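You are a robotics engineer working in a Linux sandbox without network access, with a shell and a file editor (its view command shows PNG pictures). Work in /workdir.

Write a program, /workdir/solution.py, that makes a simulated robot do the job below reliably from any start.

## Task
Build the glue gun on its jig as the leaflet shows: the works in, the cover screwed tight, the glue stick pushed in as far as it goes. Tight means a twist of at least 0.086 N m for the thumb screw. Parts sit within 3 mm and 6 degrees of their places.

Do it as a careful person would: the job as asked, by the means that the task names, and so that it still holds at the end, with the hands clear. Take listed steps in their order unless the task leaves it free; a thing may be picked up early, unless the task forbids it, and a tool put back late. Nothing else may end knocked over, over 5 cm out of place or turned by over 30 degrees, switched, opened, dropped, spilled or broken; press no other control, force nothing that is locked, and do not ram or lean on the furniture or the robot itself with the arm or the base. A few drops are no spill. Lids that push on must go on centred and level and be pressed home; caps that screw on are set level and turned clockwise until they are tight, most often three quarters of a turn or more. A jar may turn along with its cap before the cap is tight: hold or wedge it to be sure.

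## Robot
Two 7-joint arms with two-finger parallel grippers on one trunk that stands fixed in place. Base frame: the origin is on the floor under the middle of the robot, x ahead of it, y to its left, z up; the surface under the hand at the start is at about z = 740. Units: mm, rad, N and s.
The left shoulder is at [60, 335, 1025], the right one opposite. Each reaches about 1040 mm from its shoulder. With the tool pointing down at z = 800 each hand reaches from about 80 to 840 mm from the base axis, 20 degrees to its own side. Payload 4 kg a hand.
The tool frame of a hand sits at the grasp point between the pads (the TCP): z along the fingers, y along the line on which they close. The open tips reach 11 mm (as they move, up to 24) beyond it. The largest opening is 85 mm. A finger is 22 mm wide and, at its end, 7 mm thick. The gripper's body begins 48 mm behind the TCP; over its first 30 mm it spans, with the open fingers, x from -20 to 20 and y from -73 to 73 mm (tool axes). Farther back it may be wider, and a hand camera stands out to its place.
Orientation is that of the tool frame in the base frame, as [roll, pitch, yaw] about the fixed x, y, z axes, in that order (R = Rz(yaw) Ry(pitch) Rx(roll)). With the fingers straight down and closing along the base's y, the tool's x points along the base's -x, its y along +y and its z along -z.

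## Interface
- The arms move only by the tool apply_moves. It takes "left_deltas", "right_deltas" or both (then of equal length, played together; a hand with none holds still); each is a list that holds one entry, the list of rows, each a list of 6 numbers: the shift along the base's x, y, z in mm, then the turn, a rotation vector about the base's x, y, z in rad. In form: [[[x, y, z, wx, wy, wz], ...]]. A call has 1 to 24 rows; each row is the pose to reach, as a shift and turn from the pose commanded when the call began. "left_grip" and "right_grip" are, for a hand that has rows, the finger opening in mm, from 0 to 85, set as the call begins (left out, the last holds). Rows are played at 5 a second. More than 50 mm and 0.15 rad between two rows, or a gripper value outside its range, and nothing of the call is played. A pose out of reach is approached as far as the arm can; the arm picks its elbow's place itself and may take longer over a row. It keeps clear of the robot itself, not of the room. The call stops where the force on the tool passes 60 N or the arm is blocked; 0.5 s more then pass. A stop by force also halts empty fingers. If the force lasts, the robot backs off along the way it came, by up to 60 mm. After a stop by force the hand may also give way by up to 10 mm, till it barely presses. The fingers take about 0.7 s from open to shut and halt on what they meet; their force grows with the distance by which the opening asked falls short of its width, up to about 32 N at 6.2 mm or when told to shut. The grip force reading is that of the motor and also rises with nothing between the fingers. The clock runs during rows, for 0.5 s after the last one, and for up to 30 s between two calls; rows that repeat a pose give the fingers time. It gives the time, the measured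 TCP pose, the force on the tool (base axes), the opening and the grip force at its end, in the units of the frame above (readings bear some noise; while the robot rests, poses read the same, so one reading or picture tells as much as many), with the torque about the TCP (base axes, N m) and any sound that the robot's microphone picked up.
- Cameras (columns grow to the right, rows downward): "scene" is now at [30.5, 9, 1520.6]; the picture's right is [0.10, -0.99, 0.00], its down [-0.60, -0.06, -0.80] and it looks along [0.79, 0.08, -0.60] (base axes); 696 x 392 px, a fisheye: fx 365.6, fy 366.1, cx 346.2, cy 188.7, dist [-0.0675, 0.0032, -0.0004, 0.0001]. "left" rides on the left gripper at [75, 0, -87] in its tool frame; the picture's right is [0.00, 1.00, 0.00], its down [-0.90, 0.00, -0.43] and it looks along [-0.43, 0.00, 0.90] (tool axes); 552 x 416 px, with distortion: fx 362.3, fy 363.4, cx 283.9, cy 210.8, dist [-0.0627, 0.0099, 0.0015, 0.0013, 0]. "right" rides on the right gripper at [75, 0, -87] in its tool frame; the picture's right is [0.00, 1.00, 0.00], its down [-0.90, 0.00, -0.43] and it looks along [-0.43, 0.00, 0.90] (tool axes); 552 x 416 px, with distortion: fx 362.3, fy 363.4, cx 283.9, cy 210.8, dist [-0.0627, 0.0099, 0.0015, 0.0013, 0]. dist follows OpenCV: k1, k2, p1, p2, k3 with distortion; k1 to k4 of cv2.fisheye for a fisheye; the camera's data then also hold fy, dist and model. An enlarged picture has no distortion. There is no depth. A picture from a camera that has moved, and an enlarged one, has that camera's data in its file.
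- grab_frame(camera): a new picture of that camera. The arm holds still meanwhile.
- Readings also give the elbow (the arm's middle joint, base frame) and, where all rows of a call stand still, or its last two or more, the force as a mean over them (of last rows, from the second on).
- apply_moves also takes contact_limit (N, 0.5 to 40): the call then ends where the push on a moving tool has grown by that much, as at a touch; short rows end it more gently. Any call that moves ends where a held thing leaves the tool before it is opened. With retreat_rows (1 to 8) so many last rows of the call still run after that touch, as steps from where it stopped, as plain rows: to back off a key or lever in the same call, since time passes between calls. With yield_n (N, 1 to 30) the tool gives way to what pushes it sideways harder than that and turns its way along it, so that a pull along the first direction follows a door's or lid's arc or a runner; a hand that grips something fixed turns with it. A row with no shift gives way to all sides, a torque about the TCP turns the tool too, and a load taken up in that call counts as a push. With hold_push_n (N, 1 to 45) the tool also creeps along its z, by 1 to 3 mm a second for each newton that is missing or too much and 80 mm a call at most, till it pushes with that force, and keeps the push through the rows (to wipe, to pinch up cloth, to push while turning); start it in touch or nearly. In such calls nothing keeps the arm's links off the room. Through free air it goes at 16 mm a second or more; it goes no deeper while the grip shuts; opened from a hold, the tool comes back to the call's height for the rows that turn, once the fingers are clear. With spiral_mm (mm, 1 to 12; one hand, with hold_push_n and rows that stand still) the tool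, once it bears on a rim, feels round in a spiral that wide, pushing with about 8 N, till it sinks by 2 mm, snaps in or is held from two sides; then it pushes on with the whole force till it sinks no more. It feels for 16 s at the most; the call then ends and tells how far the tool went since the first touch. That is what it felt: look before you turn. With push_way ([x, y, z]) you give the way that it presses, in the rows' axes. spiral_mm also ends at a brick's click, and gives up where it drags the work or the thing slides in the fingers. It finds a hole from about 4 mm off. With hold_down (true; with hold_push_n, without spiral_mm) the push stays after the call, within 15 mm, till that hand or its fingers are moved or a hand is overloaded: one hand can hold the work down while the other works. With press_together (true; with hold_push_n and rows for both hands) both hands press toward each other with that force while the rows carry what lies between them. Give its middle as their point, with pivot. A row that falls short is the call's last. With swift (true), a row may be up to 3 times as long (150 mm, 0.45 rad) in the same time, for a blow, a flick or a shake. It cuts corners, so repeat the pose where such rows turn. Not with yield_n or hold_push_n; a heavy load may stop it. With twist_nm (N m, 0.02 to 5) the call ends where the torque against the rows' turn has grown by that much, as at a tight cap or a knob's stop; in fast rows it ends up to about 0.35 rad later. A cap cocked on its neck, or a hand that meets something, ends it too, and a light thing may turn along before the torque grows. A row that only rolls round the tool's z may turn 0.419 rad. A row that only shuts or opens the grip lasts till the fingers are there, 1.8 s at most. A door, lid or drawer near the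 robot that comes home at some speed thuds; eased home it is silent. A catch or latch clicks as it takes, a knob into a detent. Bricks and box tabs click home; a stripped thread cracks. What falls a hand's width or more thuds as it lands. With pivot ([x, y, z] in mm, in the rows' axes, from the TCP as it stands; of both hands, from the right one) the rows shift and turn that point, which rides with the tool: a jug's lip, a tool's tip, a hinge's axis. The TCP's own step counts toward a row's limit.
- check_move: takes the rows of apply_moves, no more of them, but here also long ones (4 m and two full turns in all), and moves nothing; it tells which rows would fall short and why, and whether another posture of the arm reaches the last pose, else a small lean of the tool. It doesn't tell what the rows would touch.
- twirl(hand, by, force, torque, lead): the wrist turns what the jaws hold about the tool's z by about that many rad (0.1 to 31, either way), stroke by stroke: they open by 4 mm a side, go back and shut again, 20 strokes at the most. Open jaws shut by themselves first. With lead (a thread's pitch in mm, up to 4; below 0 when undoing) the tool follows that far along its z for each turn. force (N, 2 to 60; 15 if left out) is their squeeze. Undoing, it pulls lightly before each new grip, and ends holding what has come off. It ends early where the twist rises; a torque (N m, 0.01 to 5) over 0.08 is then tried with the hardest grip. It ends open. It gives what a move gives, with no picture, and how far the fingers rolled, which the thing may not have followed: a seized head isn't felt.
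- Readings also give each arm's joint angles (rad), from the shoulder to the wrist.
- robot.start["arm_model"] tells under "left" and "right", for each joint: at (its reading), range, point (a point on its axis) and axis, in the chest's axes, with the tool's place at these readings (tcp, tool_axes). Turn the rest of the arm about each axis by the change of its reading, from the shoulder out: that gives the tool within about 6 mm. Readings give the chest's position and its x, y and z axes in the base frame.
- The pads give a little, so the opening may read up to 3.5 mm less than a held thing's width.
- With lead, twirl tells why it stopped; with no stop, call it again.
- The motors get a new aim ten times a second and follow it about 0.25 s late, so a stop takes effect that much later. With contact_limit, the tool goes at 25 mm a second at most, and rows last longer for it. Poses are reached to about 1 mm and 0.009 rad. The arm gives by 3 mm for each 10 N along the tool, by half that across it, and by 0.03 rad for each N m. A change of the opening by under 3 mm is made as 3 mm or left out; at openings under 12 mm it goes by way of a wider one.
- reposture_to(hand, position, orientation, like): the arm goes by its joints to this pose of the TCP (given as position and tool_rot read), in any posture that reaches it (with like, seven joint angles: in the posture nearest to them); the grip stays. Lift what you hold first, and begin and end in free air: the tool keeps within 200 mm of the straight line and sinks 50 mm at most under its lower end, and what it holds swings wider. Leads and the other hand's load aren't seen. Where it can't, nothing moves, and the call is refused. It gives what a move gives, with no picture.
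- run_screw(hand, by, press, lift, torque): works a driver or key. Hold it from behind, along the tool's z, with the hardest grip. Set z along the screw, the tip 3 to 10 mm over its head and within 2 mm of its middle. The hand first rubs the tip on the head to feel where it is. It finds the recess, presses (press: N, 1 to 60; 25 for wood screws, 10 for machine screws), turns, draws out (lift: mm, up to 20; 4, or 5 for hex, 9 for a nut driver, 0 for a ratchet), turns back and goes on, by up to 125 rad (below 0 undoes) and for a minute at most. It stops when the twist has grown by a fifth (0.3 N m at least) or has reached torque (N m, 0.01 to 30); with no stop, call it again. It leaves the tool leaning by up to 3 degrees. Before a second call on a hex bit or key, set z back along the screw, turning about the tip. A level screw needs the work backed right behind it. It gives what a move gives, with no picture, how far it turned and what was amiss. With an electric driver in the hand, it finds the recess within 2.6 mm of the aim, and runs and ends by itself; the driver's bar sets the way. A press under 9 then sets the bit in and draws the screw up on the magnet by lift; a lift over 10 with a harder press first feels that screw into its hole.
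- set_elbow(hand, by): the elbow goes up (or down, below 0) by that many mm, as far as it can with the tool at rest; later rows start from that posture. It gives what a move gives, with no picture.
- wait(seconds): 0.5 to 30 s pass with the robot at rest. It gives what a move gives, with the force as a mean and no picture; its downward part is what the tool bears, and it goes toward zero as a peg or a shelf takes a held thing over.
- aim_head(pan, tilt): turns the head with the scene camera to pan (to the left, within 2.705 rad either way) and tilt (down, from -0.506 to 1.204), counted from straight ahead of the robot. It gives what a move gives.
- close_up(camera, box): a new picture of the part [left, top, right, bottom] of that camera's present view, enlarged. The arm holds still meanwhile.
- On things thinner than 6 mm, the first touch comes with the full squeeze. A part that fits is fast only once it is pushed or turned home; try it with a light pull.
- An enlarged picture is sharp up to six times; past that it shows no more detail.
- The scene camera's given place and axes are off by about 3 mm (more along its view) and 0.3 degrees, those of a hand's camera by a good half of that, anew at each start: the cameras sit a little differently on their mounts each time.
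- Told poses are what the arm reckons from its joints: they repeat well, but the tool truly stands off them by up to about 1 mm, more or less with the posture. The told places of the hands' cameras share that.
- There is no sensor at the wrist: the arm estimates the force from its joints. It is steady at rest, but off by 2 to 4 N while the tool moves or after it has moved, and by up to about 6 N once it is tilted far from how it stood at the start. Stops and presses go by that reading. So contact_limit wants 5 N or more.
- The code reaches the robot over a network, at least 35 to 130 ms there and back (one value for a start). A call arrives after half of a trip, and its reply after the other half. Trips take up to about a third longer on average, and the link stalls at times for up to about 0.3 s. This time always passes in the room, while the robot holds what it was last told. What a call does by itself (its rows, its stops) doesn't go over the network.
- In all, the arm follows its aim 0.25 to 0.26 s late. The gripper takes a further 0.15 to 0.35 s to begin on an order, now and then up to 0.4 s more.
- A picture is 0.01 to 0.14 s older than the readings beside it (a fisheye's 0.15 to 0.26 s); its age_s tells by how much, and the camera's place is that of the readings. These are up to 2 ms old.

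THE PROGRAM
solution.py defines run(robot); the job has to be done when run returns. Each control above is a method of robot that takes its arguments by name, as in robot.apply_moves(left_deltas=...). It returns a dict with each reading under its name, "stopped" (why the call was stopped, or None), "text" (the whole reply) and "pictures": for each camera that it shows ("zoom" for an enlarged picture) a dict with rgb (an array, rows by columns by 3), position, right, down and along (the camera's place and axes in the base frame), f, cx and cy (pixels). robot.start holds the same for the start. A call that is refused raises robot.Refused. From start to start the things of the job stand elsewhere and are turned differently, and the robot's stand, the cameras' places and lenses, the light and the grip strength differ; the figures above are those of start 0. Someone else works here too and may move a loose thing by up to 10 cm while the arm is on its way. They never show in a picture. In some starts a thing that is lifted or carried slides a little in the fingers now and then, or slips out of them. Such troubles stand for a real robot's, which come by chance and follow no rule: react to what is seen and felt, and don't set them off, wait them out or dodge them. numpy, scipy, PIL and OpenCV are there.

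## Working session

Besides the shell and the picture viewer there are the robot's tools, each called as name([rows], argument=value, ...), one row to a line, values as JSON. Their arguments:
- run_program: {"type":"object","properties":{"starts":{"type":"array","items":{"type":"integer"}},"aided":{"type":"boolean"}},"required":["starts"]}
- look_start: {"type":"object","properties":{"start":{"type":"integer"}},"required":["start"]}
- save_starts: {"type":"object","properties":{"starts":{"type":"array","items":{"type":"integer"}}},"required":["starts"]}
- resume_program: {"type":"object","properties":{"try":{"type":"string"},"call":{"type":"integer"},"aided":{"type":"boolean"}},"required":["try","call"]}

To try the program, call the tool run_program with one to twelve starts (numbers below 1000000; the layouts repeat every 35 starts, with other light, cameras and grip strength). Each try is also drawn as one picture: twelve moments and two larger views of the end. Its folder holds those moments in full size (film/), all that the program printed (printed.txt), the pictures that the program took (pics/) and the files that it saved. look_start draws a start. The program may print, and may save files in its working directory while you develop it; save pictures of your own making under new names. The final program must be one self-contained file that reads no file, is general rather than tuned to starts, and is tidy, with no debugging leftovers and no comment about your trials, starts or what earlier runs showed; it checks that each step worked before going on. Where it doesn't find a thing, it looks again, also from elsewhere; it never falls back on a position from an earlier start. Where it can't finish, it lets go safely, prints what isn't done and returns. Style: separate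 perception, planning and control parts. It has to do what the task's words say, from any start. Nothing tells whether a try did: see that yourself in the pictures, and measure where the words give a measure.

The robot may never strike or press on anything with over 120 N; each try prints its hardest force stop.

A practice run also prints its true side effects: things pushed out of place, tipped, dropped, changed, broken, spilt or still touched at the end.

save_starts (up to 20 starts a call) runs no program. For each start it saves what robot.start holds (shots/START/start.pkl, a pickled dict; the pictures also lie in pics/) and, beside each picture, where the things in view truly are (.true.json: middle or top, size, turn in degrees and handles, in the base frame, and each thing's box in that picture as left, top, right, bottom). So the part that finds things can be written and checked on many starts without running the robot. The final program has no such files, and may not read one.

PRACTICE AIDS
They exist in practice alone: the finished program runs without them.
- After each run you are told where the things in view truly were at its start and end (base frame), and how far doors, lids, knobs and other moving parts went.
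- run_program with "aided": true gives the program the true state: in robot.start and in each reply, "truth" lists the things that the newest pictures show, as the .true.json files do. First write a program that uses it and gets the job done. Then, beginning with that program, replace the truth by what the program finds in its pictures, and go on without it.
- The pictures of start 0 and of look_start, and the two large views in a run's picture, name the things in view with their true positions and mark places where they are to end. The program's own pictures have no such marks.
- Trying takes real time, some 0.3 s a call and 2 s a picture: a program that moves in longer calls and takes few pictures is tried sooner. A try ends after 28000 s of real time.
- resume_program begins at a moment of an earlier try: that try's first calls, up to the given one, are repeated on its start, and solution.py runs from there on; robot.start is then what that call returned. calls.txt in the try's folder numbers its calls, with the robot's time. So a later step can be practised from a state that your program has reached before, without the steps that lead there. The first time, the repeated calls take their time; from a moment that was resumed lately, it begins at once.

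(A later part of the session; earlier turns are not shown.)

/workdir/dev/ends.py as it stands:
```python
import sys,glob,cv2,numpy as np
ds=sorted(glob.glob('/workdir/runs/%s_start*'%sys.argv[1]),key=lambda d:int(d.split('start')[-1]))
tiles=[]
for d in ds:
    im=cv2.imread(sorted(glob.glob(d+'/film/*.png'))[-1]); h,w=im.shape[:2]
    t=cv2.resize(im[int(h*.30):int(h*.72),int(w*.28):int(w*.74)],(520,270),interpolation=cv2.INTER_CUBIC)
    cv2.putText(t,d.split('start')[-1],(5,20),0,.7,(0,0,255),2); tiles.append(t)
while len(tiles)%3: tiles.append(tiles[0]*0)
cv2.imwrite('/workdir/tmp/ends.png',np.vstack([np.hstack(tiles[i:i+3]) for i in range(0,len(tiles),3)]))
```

run_program(starts=[363,364,365,366,367,368,369,370,371,372,373,374])

```text
start 363: the program ran to its end; ended at 1817 s after 972 calls; force stops 0; side effects: none; picture: runs/069_start363/film.png
truly, at the start (base frame, mm): heater middle [683.0, 193.0, 758.0], turned -95.0 degrees; red stick sleeve middle [710.0, 253.0, 758.0], turned 56.0 degrees; white feed carriage middle [633.0, 221.0, 758.0], turned -95.0 degrees; black stick guide middle [642.0, 120.0, 749.0], turned -169.0 degrees; glue gun trigger middle [555.0, 183.0, 756.0], turned -95.0 degrees; power switch middle [527.0, 279.0, 762.0], turned -19.0 degrees; pilot light module middle [676.0, 289.0, 761.0], turned 64.0 degrees; battery cell middle [491.0, 131.0, 749.0], turned -127.0 degrees; charging module middle [618.0, 260.0, 757.0], turned -87.0 degrees; glue gun cover middle [617.0, -281.0, 755.0], turned -88.0 degrees; long glue stick middle [750.0, -273.0, 763.0], turned -88.0 degrees; thumb screw middle [542.0, -205.0, 761.0], turned -88.0 degrees; thumb screw middle [615.0, -165.0, 748.0], turned -163.0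 degrees; thumb screw middle [474.0, -315.0, 748.0], turned -58.0 degrees; left gun parts board middle [611.0, 228.0, 748.0], turned -95.0 degrees; glue gun jig middle [628.0, -20.0, 750.0], turned -90.0 degrees
truly, at the end (base frame, mm): heater middle [689.0, 50.0, 767.0], turned -89.0 degrees; red stick sleeve middle [690.0, 0.0, 767.0], turned 91.0 degrees; white feed carriage middle [690.0, -31.0, 767.0], turned 90.0 degrees; black stick guide middle [690.0, -81.0, 767.0], turned -90.0 degrees; glue gun trigger middle [637.0, -28.0, 765.0], turned -89.0 degrees; power switch middle [667.0, -74.0, 771.0], turned 91.0 degrees; pilot light module middle [670.0, -51.0, 770.0], turned 1.0 degrees; battery cell middle [617.0, -78.0, 766.0], turned -79.0 degrees; charging module middle [569.0, -87.0, 766.0], turned 101.0 degrees; glue gun cover middle [623.0, -27.0, 774.0], turned -89.0 degrees; thumb screw middle [668.0, -1.0, 779.0], turned 4.0 degrees; denim shorts middle [597.0, 564.0, 773.0], its own corners (two of the hem, then the upper outer ends) [[587.0, 518.0, 741.0], [717.0, 527.0, 741.0], [715.0, 632.0, 746.0], [567.0, 657.0, 742.0]], the middle of its top edge [673.0, 584.0, 741.0], 18% lying open; left gun parts board middle [611.0, 228.0, 748.0], turned -95.0 degrees; right gun parts board middle [639.0, -277.0, 752.0], turned -88.0 degrees; yellow backdrop cloth middle [632.0, -658.0, 767.0], its own corners [[569.0, -553.0, 741.0], [634.0, -614.0, 741.0], [693.0, -711.0, 769.0], [671.0, -604.0, 757.0]], 18% lying open
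The cell has slipped out of the fingers; looking for it.
The screw 1 has slipped out of the fingers; looking for it.
The screw 2 has slipped out of the fingers; looking for it.

start 364: the program ran to its end; ended at 1787 s after 879 calls; force stops 0; side effects: none; picture: runs/069_start364/film.png
truly, at the start (base frame, mm): heater middle [771.0, 230.0, 758.0], turned 114.0 degrees; red stick sleeve middle [697.0, 329.0, 758.0], turned 39.0 degrees; white feed carriage middle [653.0, 196.0, 758.0], turned 70.0 degrees; black stick guide middle [700.0, 205.0, 758.0], turned -90.0 degrees; glue gun trigger middle [520.0, 96.0, 748.0], turned 28.0 degrees; power switch middle [763.0, 318.0, 762.0], turned 154.0 degrees; pilot light module middle [715.0, 295.0, 761.0], turned 48.0 degrees; battery cell middle [540.0, 246.0, 749.0], turned -163.0 degrees; charging module middle [632.0, 338.0, 757.0], turned 116.0 degrees; glue gun cover middle [666.0, -228.0, 755.0], turned -90.0 degrees; long glue stick middle [799.0, -225.0, 763.0], turned -90.0 degrees; thumb screw middle [593.0, -150.0, 761.0], turned -90.0 degrees; thumb screw middle [648.0, -125.0, 750.0], turned 16.0 degrees; thumb screw middle [522.0, -227.0, 748.0], turned -2.0 degrees; left gun parts board middle [678.0, 260.0, 748.0], turned -90.0 degrees; right gun parts board middle [688.0, -225.0, 752.0], turned -90.0 degrees
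truly, at the end (base frame, mm): heater middle [740.0, 101.0, 767.0], turned -89.0 degrees; red stick sleeve middle [740.0, 51.0, 767.0], turned 91.0 degrees; white feed carriage middle [740.0, 20.0, 767.0], turned 91.0 degrees; black stick guide middle [741.0, -30.0, 767.0], turned -89.0 degrees; glue gun trigger middle [687.0, 22.0, 765.0], turned -89.0 degrees; power switch middle [717.0, -24.0, 771.0], turned 91.0 degrees; pilot light module middle [720.0, 0.0, 770.0], turned 91.0 degrees; battery cell middle [667.0, -27.0, 766.0], turned 101.0 degrees; charging module middle [620.0, -36.0, 766.0], turned -79.0 degrees; glue gun cover middle [674.0, 23.0, 774.0], turned -89.0 degrees; thumb screw middle [754.0, -4.0, 779.0], turned -133.0 degrees; thumb screw middle [718.0, 50.0, 779.0], turned 71.0 degrees; denim shorts middle [647.0, 614.0, 773.0], its own corners (two of the hem, then the upper outer ends) [[637.0, 569.0, 741.0], [767.0, 577.0, 741.0], [765.0, 682.0, 746.0], [617.0, 707.0, 742.0]], the middle of its top edge [723.0, 634.0, 741.0], 18% lying open

start 365: the program ran to its end; ended at 1933 s after 956 calls; force stops 0; side effects: none; picture: runs/069_start365/film.png
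truly, at the start (base frame, mm): heater middle [733.0, 188.0, 758.0], turned -138.0 degrees; red stick sleeve middle [629.0, 208.0, 758.0], turned -22.0 degrees; white feed carriage middle [721.0, 60.0, 748.0], turned 56.0 degrees; black stick guide middle [650.0, 105.0, 758.0], turned -90.0 degrees; glue gun trigger middle [515.0, 127.0, 754.0], turned -58.0 degrees; power switch middle [523.0, 228.0, 762.0], turned 101.0 degrees; pilot light module middle [574.0, 213.0, 761.0], turned -120.0 degrees; battery cell middle [466.0, 58.0, 749.0], turned -121.0 degrees; charging module middle [675.0, 257.0, 750.0], turned 101.0 degrees; glue gun cover middle [616.0, -328.0, 755.0], turned -90.0 degrees; long glue stick middle [749.0, -325.0, 763.0], turned -90.0 degrees; thumb screw middle [585.0, -214.0, 751.0], turned -95.0 degrees; thumb screw middle [704.0, -202.0, 751.0], turned 49.0 degrees; thumb screw middle [472.0, -341.0, 748.0], turned 83.0 degrees; glue gun housing middle [623.0, -77.0, 765.0], turned -90.0 degrees; right gun parts board middle [638.0, -325.0, 752.0], turned -90.0 degrees
truly, at the end (base frame, mm): heater middle [690.0, 1.0, 767.0], turned -89.0 degrees; red stick sleeve middle [690.0, -49.0, 767.0], turned -89.0 degrees; white feed carriage middle [690.0, -80.0, 767.0], turned 91.0 degrees; black stick guide middle [691.0, -130.0, 767.0], turned -90.0 degrees; glue gun trigger middle [637.0, -78.0, 765.0], turned -89.0 degrees; power switch middle [667.0, -124.0, 771.0], turned -89.0 degrees; pilot light module middle [670.0, -100.0, 770.0], turned -179.0 degrees; battery cell middle [617.0, -127.0, 766.0], turned 101.0 degrees; charging module middle [570.0, -136.0, 766.0], turned 101.0 degrees; glue gun cover middle [624.0, -76.0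, 774.0], turned -90.0 degrees; long glue stick middle [690.0, -109.0, 767.0], turned -91.0 degrees; thumb screw middle [549.0, -140.0, 779.0], turned -89.0 degrees; thumb screw middle [704.0, -104.0, 779.0], turned -63.0 degrees; thumb screw middle [668.0, -50.0, 779.0], turned 99.0 degrees; denim shorts middle [597.0, 514.0, 773.0], its own corners (two of the hem, then the upper outer ends) [[587.0, 468.0, 741.0], [717.0, 477.0, 741.0], [715.0, 582.0, 746.0], [567.0, 607.0, 742.0]], the middle of its top edge [673.0, 534.0, 741.0], 18% lying open; right gun parts board middle [638.0, -325.0, 752.0], turned -90.0 degrees
The cover has slipped out of the fingers; looking for it.

start 366: the program ran to its end; ended at 1730 s after 817 calls; force stops 0; side effects: none; picture: runs/069_start366/film.png
truly, at the start (base frame, mm): heater middle [753.0, 132.0, 758.0], turned -90.0 degrees; red stick sleeve middle [817.0, 136.0, 749.0], turned 103.0 degrees; white feed carriage middle [717.0, 174.0, 758.0], turned 131.0 degrees; black stick guide middle [715.0, 117.0, 758.0], turned -57.0 degrees; glue gun trigger middle [592.0, 89.0, 756.0], turned 28.0 degrees; power switch middle [721.0, 223.0, 762.0], turned 80.0 degrees; pilot light module middle [747.0, 236.0, 761.0], turned 95.0 degrees; battery cell middle [514.0, 114.0, 749.0], turned -38.0 degrees; charging module middle [584.0, 222.0, 757.0], turned 138.0 degrees; glue gun cover middle [676.0, -329.0, 755.0], turned -91.0 degrees; long glue stick middle [809.0, -327.0, 763.0], turned -91.0 degrees; thumb screw middle [602.0, -210.0, 748.0], turned 106.0 degrees; thumb screw middle [604.0, -295.0, 761.0], turned -91.0 degrees; thumb screw middle [603.0, -340.0, 761.0], turned -91.0 degrees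; glue gun housing middle [673.0, -77.0, 765.0], turned -90.0 degrees; glue gun jig middle [678.0, -70.0, 750.0], turned -90.0 degrees
truly, at the end (base frame, mm): heater middle [740.0, 0.0, 767.0], turned -90.0 degrees; red stick sleeve middle [740.0, -49.0, 767.0], turned 90.0 degrees; white feed carriage middle [740.0, -81.0, 767.0], turned 91.0 degrees; black stick guide middle [740.0, -130.0, 767.0], turned -90.0 degrees; glue gun trigger middle [687.0, -78.0, 765.0], turned -91.0 degrees; power switch middle [716.0, -124.0, 771.0], turned 91.0 degrees; pilot light module middle [719.0, -101.0, 770.0], turned 90.0 degrees; battery cell middle [667.0, -126.0, 766.0], turned 101.0 degrees; charging module middle [618.0, -136.0, 766.0], turned 101.0 degrees; glue gun cover middle [673.0, -77.0, 774.0], turned -90.0 degrees; thumb screw middle [753.0, -105.0, 779.0], turned 122.0 degrees; thumb screw middle [718.0, -51.0, 779.0], turned -76.0 degrees; denim shorts middle [647.0, 514.0, 773.0], its own corners (two of the hem, then the upper outer ends) [[637.0, 469.0, 741.0], [767.0, 477.0, 741.0], [765.0, 582.0, 746.0], [617.0, 607.0, 742.0]], the middle of its top edge [723.0, 534.0, 741.0], 18% lying open; right gun parts board middle [698.0, -326.0, 752.0], turned -91.0 degrees

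start 367: the program ran to its end; ended at 1536 s after 778 calls; force stops 0; side effects: none; picture: runs/069_start367/film.png
truly, at the start (base frame, mm): heater middle [739.0, 137.0, 758.0], turned 160.0 degrees; red stick sleeve middle [497.0, 251.0, 749.0], turned -90.0 degrees; white feed carriage middle [642.0, 173.0, 758.0], turned -173.0 degrees; black stick guide middle [664.0, 117.0, 750.0], turned -169.0 degrees; glue gun trigger middle [568.0, 148.0, 756.0], turned 137.0 degrees; power switch middle [756.0, 298.0, 746.0], turned 127.0 degrees; pilot light module middle [606.0, 315.0, 745.0], turned 24.0 degrees; battery cell middle [573.0, 211.0, 757.0], turned -90.0 degrees; charging module middle [671.0, 243.0, 757.0], turned 155.0 degrees; glue gun cover middle [616.0, -278.0, 755.0], turned -90.0 degrees; long glue stick middle [750.0, -275.0, 763.0], turned -90.0 degrees; thumb screw middle [543.0, -200.0, 761.0], turned -90.0 degrees; thumb screw middle [558.0, -160.0, 748.0], turned -165.0 degrees; thumb screw middle [458.0, -385.0, 748.0], turned -153.0 degrees; left gun parts board middle [628.0, 210.0, 748.0], turned -90.0 degrees; right gun parts board middle [638.0, -275.0, 752.0], turned -90.0 degrees
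truly, at the end (base frame, mm): heater middle [690.0, 50.0, 767.0], turned -89.0 degrees; red stick sleeve middle [690.0, 0.0, 767.0], turned 90.0 degrees; white feed carriage middle [690.0, -31.0, 767.0], turned 90.0 degrees; black stick guide middle [690.0, -80.0, 767.0], turned 90.0 degrees; glue gun trigger middle [637.0, -29.0, 765.0], turned -89.0 degrees; power switch middle [666.0, -74.0, 771.0], turned 90.0 degrees; pilot light module middle [669.0, -51.0, 770.0], turned -180.0 degrees; battery cell middle [617.0, -77.0, 766.0], turned 101.0 degrees; charging module middle [568.0, -86.0, 766.0], turned 101.0 degrees; glue gun cover middle [623.0, -27.0, 774.0], turned -90.0 degrees; thumb screw middle [668.0, -1.0, 779.0], turned 97.0 degrees; denim shorts middle [597.0, 564.0, 773.0], its own corners (two of the hem, then the upper outer ends) [[587.0, 518.0, 741.0], [717.0, 527.0, 741.0], [715.0, 632.0, 746.0], [567.0, 657.0, 742.0]], the middle of its top edge [673.0, 584.0, 741.0], 18% lying open; right gun parts board middle [638.0, -275.0, 752.0], turned -90.0 degrees; left gun parts board middle [628.0, 210.0, 748.0], turned -90.0 degrees; yellow backdrop cloth middle [632.0, -657.0, 767.0], its own corners [[569.0, -553.0, 741.0], [634.0, -613.0, 741.0], [693.0, -711.0, 769.0], [672.0, -604.0, 757.0]], 18% lying open

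start 368: the program ran to its end; ended at 1358 s after 684 calls; force stops 0; side effects: none; picture: runs/069_start368/film.png
truly, at the start (base frame, mm): heater middle [707.0, 182.0, 758.0], turned -86.0 degrees; red stick sleeve middle [668.0, 262.0, 758.0], turned 85.0 degrees; white feed carriage middle [631.0, 221.0, 758.0], turned -30.0 degrees; black stick guide middle [656.0, 152.0, 758.0], turned -86.0 degrees; glue gun trigger middle [552.0, 159.0, 756.0], turned 128.0 degrees; power switch middle [769.0, 199.0, 746.0], turned 92.0 degrees; pilot light module middle [610.0, 282.0, 761.0], turned 89.0 degrees; battery cell middle [466.0, 154.0, 749.0], turned -59.0 degrees; charging module middle [523.0, 268.0, 757.0], turned 89.0 degrees; glue gun cover middle [616.0, -278.0, 755.0], turned -90.0 degrees; long glue stick middle [749.0, -275.0, 763.0], turned -90.0 degrees; thumb screw middle [543.0, -200.0, 761.0], turned -90.0 degrees; thumb screw middle [598.0, -149.0, 748.0], turned 29.0 degrees; thumb screw middle [472.0, -318.0, 748.0], turned 109.0 degrees; right gun parts board middle [638.0, -275.0, 752.0], turned -90.0 degrees; glue gun housing middle [623.0, -27.0, 765.0], turned -90.0 degrees
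truly, at the end (base frame, mm): heater middle [689.0, 51.0, 767.0], turned -89.0 degrees; red stick sleeve middle [690.0, 1.0, 767.0], turned 91.0 degrees; white feed carriage middle [690.0, -30.0, 767.0], turned 91.0 degrees; black stick guide middle [690.0, -80.0, 767.0], turned -90.0 degrees; glue gun trigger middle [637.0, -28.0, 765.0], turned -89.0 degrees; power switch middle [666.0, -74.0, 771.0], turned 91.0 degrees; pilot light module middle [669.0, -50.0, 770.0], turned 92.0 degrees; battery cell middle [617.0, -77.0, 766.0], turned -79.0 degrees; charging module middle [569.0, -87.0, 766.0], turned -79.0 degrees; glue gun cover middle [623.0, -26.0, 774.0], turned -90.0 degrees; long glue stick middle [690.0, -59.0, 767.0], turned -90.0 degrees; thumb screw middle [549.0, -90.0, 779.0], turned 112.0 degrees; thumb screw middle [704.0, -54.0, 779.0], turned 102.0 degrees; thumb screw middle [668.0, 0.0, 779.0], turned 117.0 degrees; denim shorts middle [597.0, 564.0, 773.0], its own corners (two of the hem, then the upper outer ends) [[587.0, 518.0, 741.0], [717.0, 527.0, 741.0], [715.0, 632.0, 746.0], [567.0, 657.0, 742.0]], the middle of its top edge [673.0, 584.0, 741.0], 18% lying open; right gun parts board middle [638.0, -275.0, 752.0], turned -90.0 degrees

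start 369: the program ran to its end; ended at 1673 s after 786 calls; force stops 0; side effects: none; picture: runs/069_start369/film.png
truly, at the start (base frame, mm): heater middle [783.0, 45.0, 758.0], turned 132.0 degrees; red stick sleeve middle [649.0, 213.0, 749.0], turned 66.0 degrees; white feed carriage middle [716.0, 126.0, 758.0], turned 87.0 degrees; black stick guide middle [689.0, 8.0, 751.0], turned 136.0 degrees; glue gun trigger middle [627.0, 12.0, 749.0], turned 3.0 degrees; power switch middle [787.0, 162.0, 762.0], turned -118.0 degrees; pilot light module middle [684.0, 154.0, 761.0], turned 136.0 degrees; battery cell middle [487.0, 135.0, 749.0], turned 145.0 degrees; charging module middle [571.0, 199.0, 753.0], turned -99.0 degrees; glue gun cover middle [666.0, -378.0, 755.0], turned -90.0 degrees; long glue stick middle [799.0, -375.0, 763.0], turned -90.0 degrees; thumb screw middle [593.0, -300.0, 761.0], turned -90.0 degrees; thumb screw middle [593.0, -345.0, 761.0], turned -90.0 degrees; thumb screw middle [537.0, -394.0, 748.0], turned -160.0 degrees; left gun parts board middle [678.0, 110.0, 748.0], turned -90.0 degrees; glue gun housing middle [673.0, -127.0, 765.0], turned -90.0 degrees
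truly, at the end (base frame, mm): heater middle [740.0, -49.0, 767.0], turned -89.0 degrees; red stick sleeve middle [740.0, -99.0, 767.0], turned 91.0 degrees; white feed carriage middle [740.0, -131.0, 767.0], turned 91.0 degrees; glue gun trigger middle [687.0, -128.0, 765.0], turned -91.0 degrees; power switch middle [716.0, -174.0, 771.0], turned -90.0 degrees; pilot light module middle [719.0, -150.0, 770.0], turned -179.0 degrees; battery cell middle [667.0, -177.0, 766.0], turned -79.0 degrees; charging module middle [619.0, -186.0, 766.0], turned 101.0 degrees; glue gun cover middle [673.0, -126.0, 774.0], turned -90.0 degrees; thumb screw middle [754.0, -154.0, 779.0], turned 138.0 degrees; thumb screw middle [718.0, -101.0, 779.0], turned 93.0 degrees; denim shorts middle [647.0, 464.0, 773.0], its own corners (two of the hem, then the upper outer ends) [[637.0, 419.0, 741.0], [767.0, 427.0, 741.0], [765.0, 532.0, 746.0], [617.0, 557.0, 742.0]], the middle of its top edge [723.0, 484.0, 741.0], 18% lying open; right gun parts board middle [688.0, -375.0, 752.0], turned -90.0 degrees

start 370: the program ran to its end; ended at 1646 s after 786 calls; force stops 0; side effects: none; picture: runs/069_start370/film.png
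truly, at the start (base frame, mm): heater middle [742.0, 132.0, 758.0], turned 157.0 degrees; red stick sleeve middle [667.0, 285.0, 758.0], turned 34.0 degrees; white feed carriage middle [660.0, 194.0, 758.0], turned 38.0 degrees; black stick guide middle [653.0, 137.0, 758.0], turned -28.0 degrees; glue gun trigger middle [532.0, 149.0, 756.0], turned -145.0 degrees; power switch middle [614.0, 272.0, 762.0], turned -88.0 degrees; pilot light module middle [708.0, 248.0, 761.0], turned -134.0 degrees; battery cell middle [573.0, 211.0, 757.0], turned -90.0 degrees; charging module middle [547.0, 310.0, 750.0], turned 85.0 degrees; glue gun cover middle [597.0, -275.0, 755.0], turned -90.0 degrees; long glue stick middle [729.0, -271.0, 763.0], turned -90.0 degrees; thumb screw middle [524.0, -197.0, 761.0], turned -90.0 degrees; thumb screw middle [524.0, -242.0, 761.0], turned -90.0 degrees; thumb screw middle [494.0, -263.0, 750.0], turned 101.0 degrees; left gun parts board middle [628.0, 210.0, 748.0], turned -90.0 degrees; right gun parts board middle [619.0, -272.0, 752.0], turned -90.0 degrees
truly, at the end (base frame, mm): heater middle [690.0, 51.0, 767.0], turned -89.0 degrees; red stick sleeve middle [690.0, 2.0, 767.0], turned 91.0 degrees; white feed carriage middle [691.0, -30.0, 767.0], turned -89.0 degrees; black stick guide middle [691.0, -80.0, 767.0], turned -90.0 degrees; glue gun trigger middle [637.0, -28.0, 765.0], turned -89.0 degrees; power switch middle [667.0, -73.0, 771.0], turned 91.0 degrees; pilot light module middle [670.0, -49.0, 770.0], turned -179.0 degrees; battery cell middle [617.0, -77.0, 766.0], turned 101.0 degrees; charging module middle [570.0, -86.0, 766.0], turned -78.0 degrees; glue gun cover middle [623.0, -27.0,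 774.0], turned -89.0 degrees; thumb screw middle [704.0, -54.0, 779.0], turned -148.0 degrees; thumb screw middle [668.0, 0.0, 779.0], turned 123.0 degrees; denim shorts middle [597.0, 564.0, 773.0], its own corners (two of the hem, then the upper outer ends) [[587.0, 518.0, 741.0], [717.0, 527.0, 741.0], [715.0, 632.0, 746.0], [567.0, 657.0, 742.0]], the middle of its top edge [673.0, 584.0, 741.0], 18% lying open; right gun parts board middle [619.0, -272.0, 752.0], turned -90.0 degrees; left gun parts board middle [628.0, 210.0, 748.0], turned -90.0 degrees; yellow backdrop cloth middle [632.0, -657.0, 767.0], its own corners [[569.0, -553.0, 741.0], [634.0, -613.0, 741.0], [693.0, -711.0, 769.0], [672.0, -604.0, 757.0]], 18% lying open

start 371: the program ran to its end; ended at 1682 s after 797 calls; force stops 0; side effects: none; picture: runs/069_start371/film.png
truly, at the start (base frame, mm): heater middle [753.0, 232.0, 758.0], turned -90.0 degrees; red stick sleeve middle [669.0, 362.0, 749.0], turned 112.0 degrees; white feed carriage middle [682.0, 257.0, 758.0], turned 92.0 degrees; black stick guide middle [720.0, 227.0, 758.0], turned 97.0 degrees; glue gun trigger middle [613.0, 189.0, 756.0], turned 8.0 degrees; power switch middle [720.0, 367.0, 746.0], turned 35.0 degrees; pilot light module middle [643.0, 298.0, 761.0], turned -28.0 degrees; battery cell middle [476.0, 211.0, 749.0], turned -148.0 degrees; charging module middle [761.0, 306.0, 757.0], turned -107.0 degrees; glue gun cover middle [666.0, -228.0, 755.0], turned -90.0 degrees; long glue stick middle [799.0, -225.0, 763.0], turned -90.0 degrees; thumb screw middle [587.0, -107.0, 748.0], turned -78.0 degrees; thumb screw middle [593.0, -195.0, 761.0], turned -90.0 degrees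; thumb screw middle [533.0, -247.0, 748.0], turned 43.0 degrees; left gun parts board middle [678.0, 260.0, 748.0], turned -90.0 degrees; glue gun jig middle [678.0, 30.0, 750.0], turned -90.0 degrees
truly, at the end (base frame, mm): heater middle [739.0, 101.0, 767.0], turned -89.0 degrees; red stick sleeve middle [740.0, 51.0, 767.0], turned 91.0 degrees; white feed carriage middle [740.0, 20.0, 767.0], turned 90.0 degrees; black stick guide middle [740.0, -30.0, 767.0], turned 90.0 degrees; glue gun trigger middle [687.0, 23.0, 765.0], turned -92.0 degrees; power switch middle [717.0, -24.0, 771.0], turned -90.0 degrees; pilot light module middle [719.0, 0.0, 770.0], turned 90.0 degrees; battery cell middle [667.0, -27.0, 766.0], turned 101.0 degrees; charging module middle [619.0, -36.0, 766.0], turned -79.0 degrees; glue gun cover middle [673.0, 23.0, 774.0], turned -90.0 degrees; long glue stick middle [740.0, -9.0, 767.0], turned -91.0 degrees; thumb screw middle [599.0, -40.0, 779.0], turned 152.0 degrees; thumb screw middle [754.0, -4.0, 779.0], turned -90.0 degrees; thumb screw middle [718.0, 49.0, 779.0], turned 111.0 degrees; denim shorts middle [647.0, 614.0, 773.0], its own corners (two of the hem, then the upper outer ends) [[637.0, 569.0, 741.0], [767.0, 577.0, 741.0], [765.0, 682.0, 746.0], [617.0, 707.0, 742.0]], the middle of its top edge [723.0, 634.0, 741.0], 18% lying open

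start 372: the program ran to its end; ended at 1644 s after 781 calls; force stops 0; side effects: none; picture: runs/069_start372/film.png
truly, at the start (base frame, mm): heater middle [754.0, 196.0, 758.0], turned -60.0 degrees; red stick sleeve middle [719.0, 272.0, 758.0], turned -117.0 degrees; white feed carriage middle [700.0, 205.0, 758.0], turned -90.0 degrees; black stick guide middle [791.0, 112.0, 749.0], turned 24.0 degrees; glue gun trigger middle [626.0, 160.0, 756.0], turned -90.0 degrees; power switch middle [545.0, 230.0, 749.0], turned 24.0 degrees; pilot light module middle [777.0, 274.0, 761.0], turned -137.0 degrees; battery cell middle [544.0, 190.0, 753.0], turned 58.0 degrees; charging module middle [598.0, 304.0, 745.0], turned 8.0 degrees; glue gun cover middle [669.0, -286.0, 755.0], turned -88.0 degrees; long glue stick middle [802.0, -278.0, 763.0], turned -88.0 degrees; thumb screw middle [593.0, -210.0, 761.0], turned -88.0 degrees; thumb screw middle [594.0, -255.0, 761.0], turned -88.0 degrees; thumb screw middle [529.0, -349.0, 748.0], turned 123.0 degrees; right gun parts board middle [690.0, -282.0, 752.0], turned -88.0 degrees; glue gun housing middle [673.0, -27.0, 765.0], turned -90.0 degrees
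truly, at the end (base frame, mm): heater middle [740.0, 51.0, 767.0], turned -89.0 degrees; red stick sleeve middle [740.0, 1.0, 767.0], turned -90.0 degrees; white feed carriage middle [741.0, -31.0, 767.0], turned -90.0 degrees; black stick guide middle [740.0, -80.0, 767.0], turned -90.0 degrees; glue gun trigger middle [687.0, -29.0, 765.0], turned -89.0 degrees; power switch middle [717.0, -74.0, 771.0], turned -89.0 degrees; pilot light module middle [720.0, -50.0, 770.0], turned -179.0 degrees; battery cell middle [667.0, -77.0, 766.0], turned 101.0 degrees; charging module middle [620.0, -87.0, 766.0], turned 101.0 degrees; glue gun cover middle [673.0, -26.0, 774.0], turned -90.0 degrees; long glue stick middle [740.0, -59.0, 766.0], turned 89.0 degrees; thumb screw middle [599.0, -90.0, 779.0], turned 109.0 degrees; thumb screw middle [754.0, -54.0, 779.0], turned -85.0 degrees; thumb screw middle [718.0, 0.0, 779.0], turned 116.0 degrees; denim shorts middle [647.0, 564.0, 773.0], its own corners (two of the hem, then the upper outer ends) [[637.0, 519.0, 741.0], [767.0, 527.0, 741.0], [765.0, 632.0, 746.0], [617.0, 657.0, 742.0]], the middle of its top edge [723.0, 584.0, 741.0], 18% lying open; right gun parts board middle [690.0, -282.0, 752.0], turned -88.0 degrees

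start 373: the program ran to its end; ended at 1564 s after 790 calls; force stops 0; side effects: none; picture: runs/069_start373/film.png
truly, at the start (base frame, mm): heater middle [730.0, 180.0, 758.0], turned -170.0 degrees; red stick sleeve middle [725.0, 320.0, 749.0], turned -13.0 degrees; white feed carriage middle [591.0, 238.0, 758.0], turned -178.0 degrees; black stick guide middle [693.0, 121.0, 755.0], turned -51.0 degrees; glue gun trigger middle [463.0, 94.0, 748.0], turned 114.0 degrees; power switch middle [607.0, 314.0, 749.0], turned -112.0 degrees; pilot light module middle [541.0, 264.0, 761.0], turned 72.0 degrees; battery cell middle [523.0, 185.0, 757.0], turned 5.0 degrees; charging module middle [649.0, 240.0, 757.0], turned 148.0 degrees; glue gun cover middle [609.0, -279.0, 755.0], turned -83.0 degrees; long glue stick middle [741.0, -260.0, 763.0], turned -83.0 degrees; thumb screw middle [527.0, -210.0, 761.0], turned -83.0 degrees; thumb screw middle [532.0, -254.0, 761.0], turned -83.0 degrees; thumb screw middle [453.0, -328.0, 748.0], turned -119.0 degrees; right gun parts board middle [630.0, -273.0, 752.0], turned -83.0 degrees; left gun parts board middle [628.0, 210.0, 748.0], turned -90.0 degrees
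truly, at the end (base frame, mm): heater middle [690.0, 49.0, 767.0], turned -90.0 degrees; red stick sleeve middle [690.0, -1.0, 767.0], turned 90.0 degrees; white feed carriage middle [689.0, -31.0, 767.0], turned 90.0 degrees; black stick guide middle [689.0, -81.0, 767.0], turned -90.0 degrees; glue gun trigger middle [637.0, -29.0, 765.0], turned -89.0 degrees; power switch middle [666.0, -75.0, 771.0], turned -90.0 degrees; pilot light module middle [669.0, -52.0, 770.0], turned 0.0 degrees; battery cell middle [616.0, -78.0, 766.0], turned -80.0 degrees; charging module middle [567.0, -86.0, 766.0], turned -80.0 degrees; glue gun cover middle [622.0, -28.0, 774.0], turned -90.0 degrees; long glue stick middle [689.0, -60.0, 767.0], turned -91.0 degrees; thumb screw middle [703.0, -56.0, 779.0], turned -118.0 degrees; thumb screw middle [668.0, -2.0, 779.0], turned -177.0 degrees; denim shorts middle [597.0, 564.0, 773.0], its own corners (two of the hem, then the upper outer ends) [[587.0, 518.0, 741.0], [717.0, 527.0, 741.0], [715.0, 632.0, 746.0], [567.0, 657.0, 742.0]], the middle of its top edge [673.0, 584.0, 741.0], 18% lying open; right gun parts board middle [630.0, -273.0, 752.0], turned -83.0 degrees; left gun parts board middle [628.0, 210.0, 748.0], turned -90.0 degrees
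The pilot light has slipped out of the fingers; looking for it.

start 374: the program ran to its end; ended at 1658 s after 741 calls; force stops 0; side effects: none; picture: runs/069_start374/film.png
truly, at the start (base frame, mm): heater middle [712.0, 213.0, 758.0], turned -111.0 degrees; red stick sleeve middle [701.0, 308.0, 758.0], turned 112.0 degrees; white feed carriage middle [650.0, 255.0, 758.0], turned -90.0 degrees; black stick guide middle [610.0, 254.0, 758.0], turned -149.0 degrees; glue gun trigger middle [488.0, 190.0, 748.0], turned -92.0 degrees; power switch middle [493.0, 313.0, 746.0], turned 105.0 degrees; pilot light module middle [686.0, 349.0, 753.0], turned 112.0 degrees; battery cell middle [480.0, 229.0, 749.0], turned -138.0 degrees; charging module middle [616.0, 299.0, 757.0], turned -58.0 degrees; glue gun cover middle [617.0, -266.0, 755.0], turned -90.0 degrees; long glue stick middle [738.0, -207.0, 763.0], turned -84.0 degrees; thumb screw middle [602.0, -104.0, 751.0], turned 59.0 degrees; thumb screw middle [546.0, -113.0, 748.0], turned -146.0 degrees; thumb screw middle [458.0, -281.0, 748.0], turned -8.0 degrees; left gun parts board middle [628.0, 260.0, 748.0], turned -90.0 degrees; right gun parts board middle [628.0, -218.0, 752.0], turned -84.0 degrees
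truly, at the end (base frame, mm): heater middle [690.0, 100.0, 767.0], turned -90.0 degrees; red stick sleeve middle [689.0, 50.0, 767.0], turned 90.0 degrees; white feed carriage middle [689.0, 19.0, 767.0], turned 91.0 degrees; black stick guide middle [689.0, -31.0, 767.0], turned -90.0 degrees; glue gun trigger middle [637.0, 21.0, 765.0], turned -88.0 degrees; power switch middle [665.0, -24.0, 771.0], turned -90.0 degrees; pilot light module middle [668.0, 0.0, 770.0], turned -180.0 degrees; battery cell middle [616.0, -28.0, 766.0], turned 101.0 degrees; charging module middle [568.0, -36.0, 766.0], turned 101.0 degrees; glue gun cover middle [622.0, 23.0, 774.0], turned -90.0 degrees; thumb screw middle [703.0, -5.0, 779.0], turned 179.0 degrees; thumb screw middle [668.0, 49.0, 779.0], turned 69.0 degrees; denim shorts middle [597.0, 614.0, 773.0], its own corners (two of the hem, then the upper outer ends) [[587.0, 568.0, 741.0], [717.0, 577.0, 741.0], [715.0, 682.0, 746.0], [567.0, 707.0, 742.0]], the middle of its top edge [673.0, 634.0, 741.0], 18% lying open; right gun parts board middle [627.0, -218.0, 752.0], turned -84.0 degrees; left gun parts board middle [628.0, 260.0, 748.0], turned -90.0 degrees; yellow backdrop cloth middle [632.0, -607.0, 767.0], its own corners [[569.0, -503.0, 741.0], [634.0, -563.0, 741.0], [693.0, -661.0, 769.0], [672.0, -554.0, 757.0]], 18% lying open
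```

```bash
cd /workdir && python dev/ends.py 069 && cmp solution.py runs/069_start363/solution.py && cmp solution.py old/solution_069.py && echo same; cat runs/069_*/printed.txt
```

```text
same
The cell has slipped out of the fingers; looking for it.
The screw 1 has slipped out of the fingers; looking for it.
The screw 2 has slipped out of the fingers; looking for it.
The cover has slipped out of the fingers; looking for it.
The pilot light has slipped out of the fingers; looking for it.
```

View /workdir/tmp/ends.png

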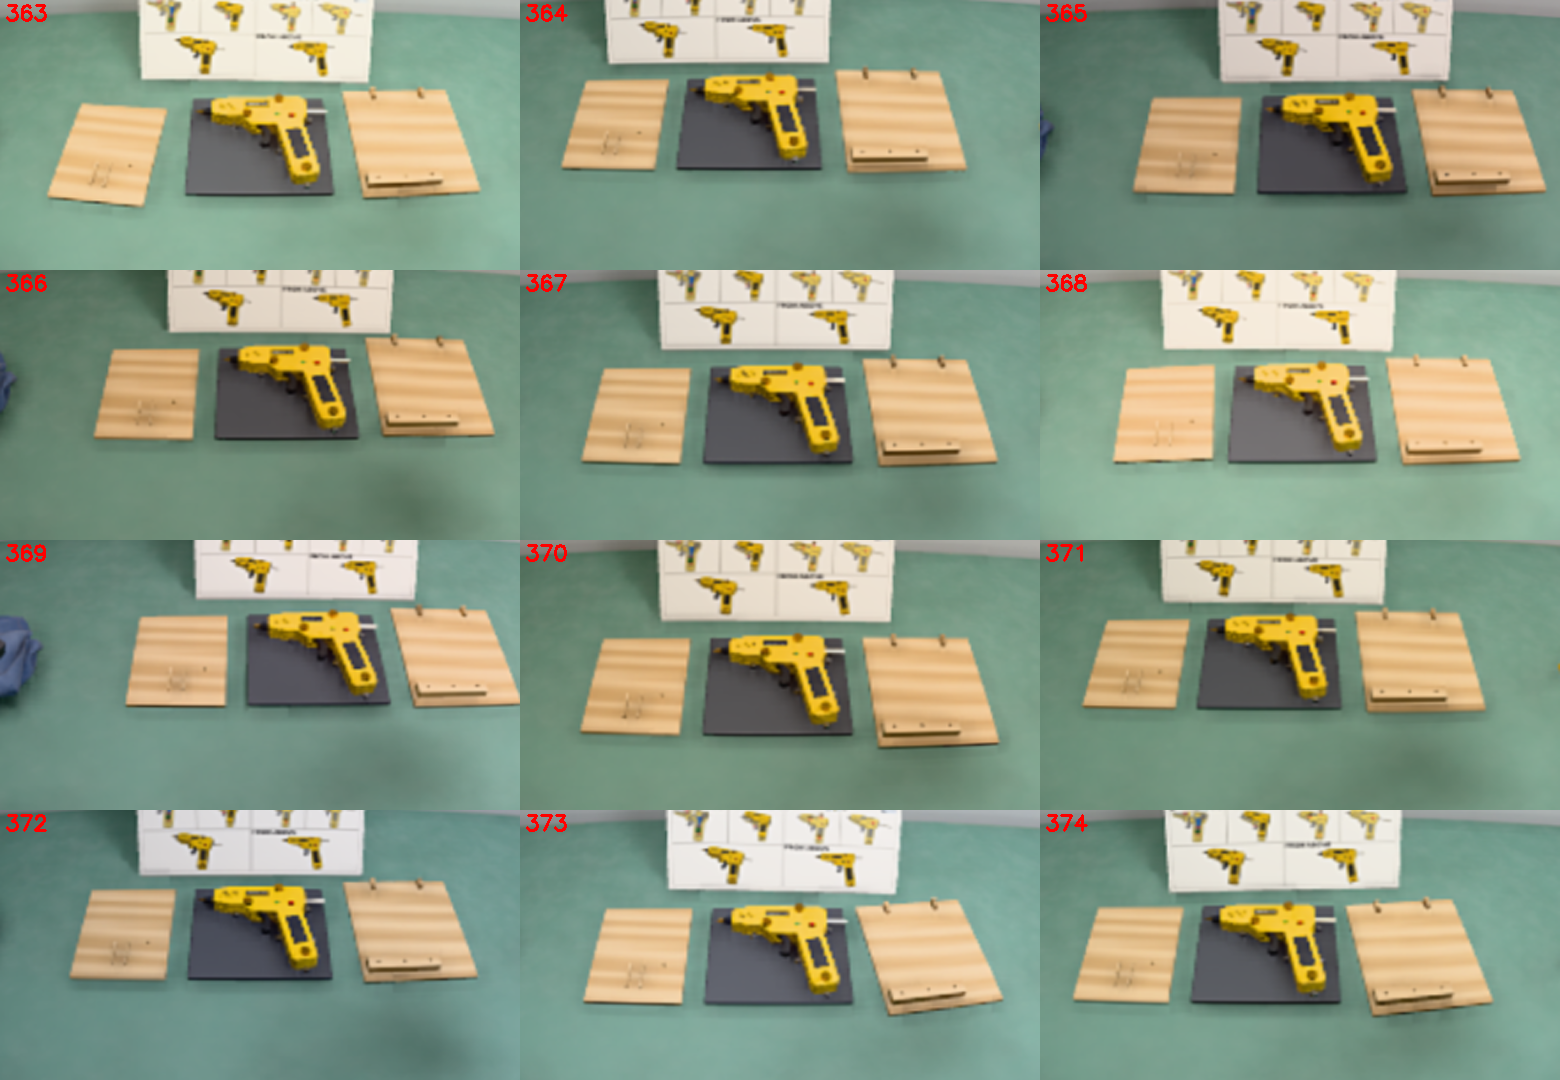

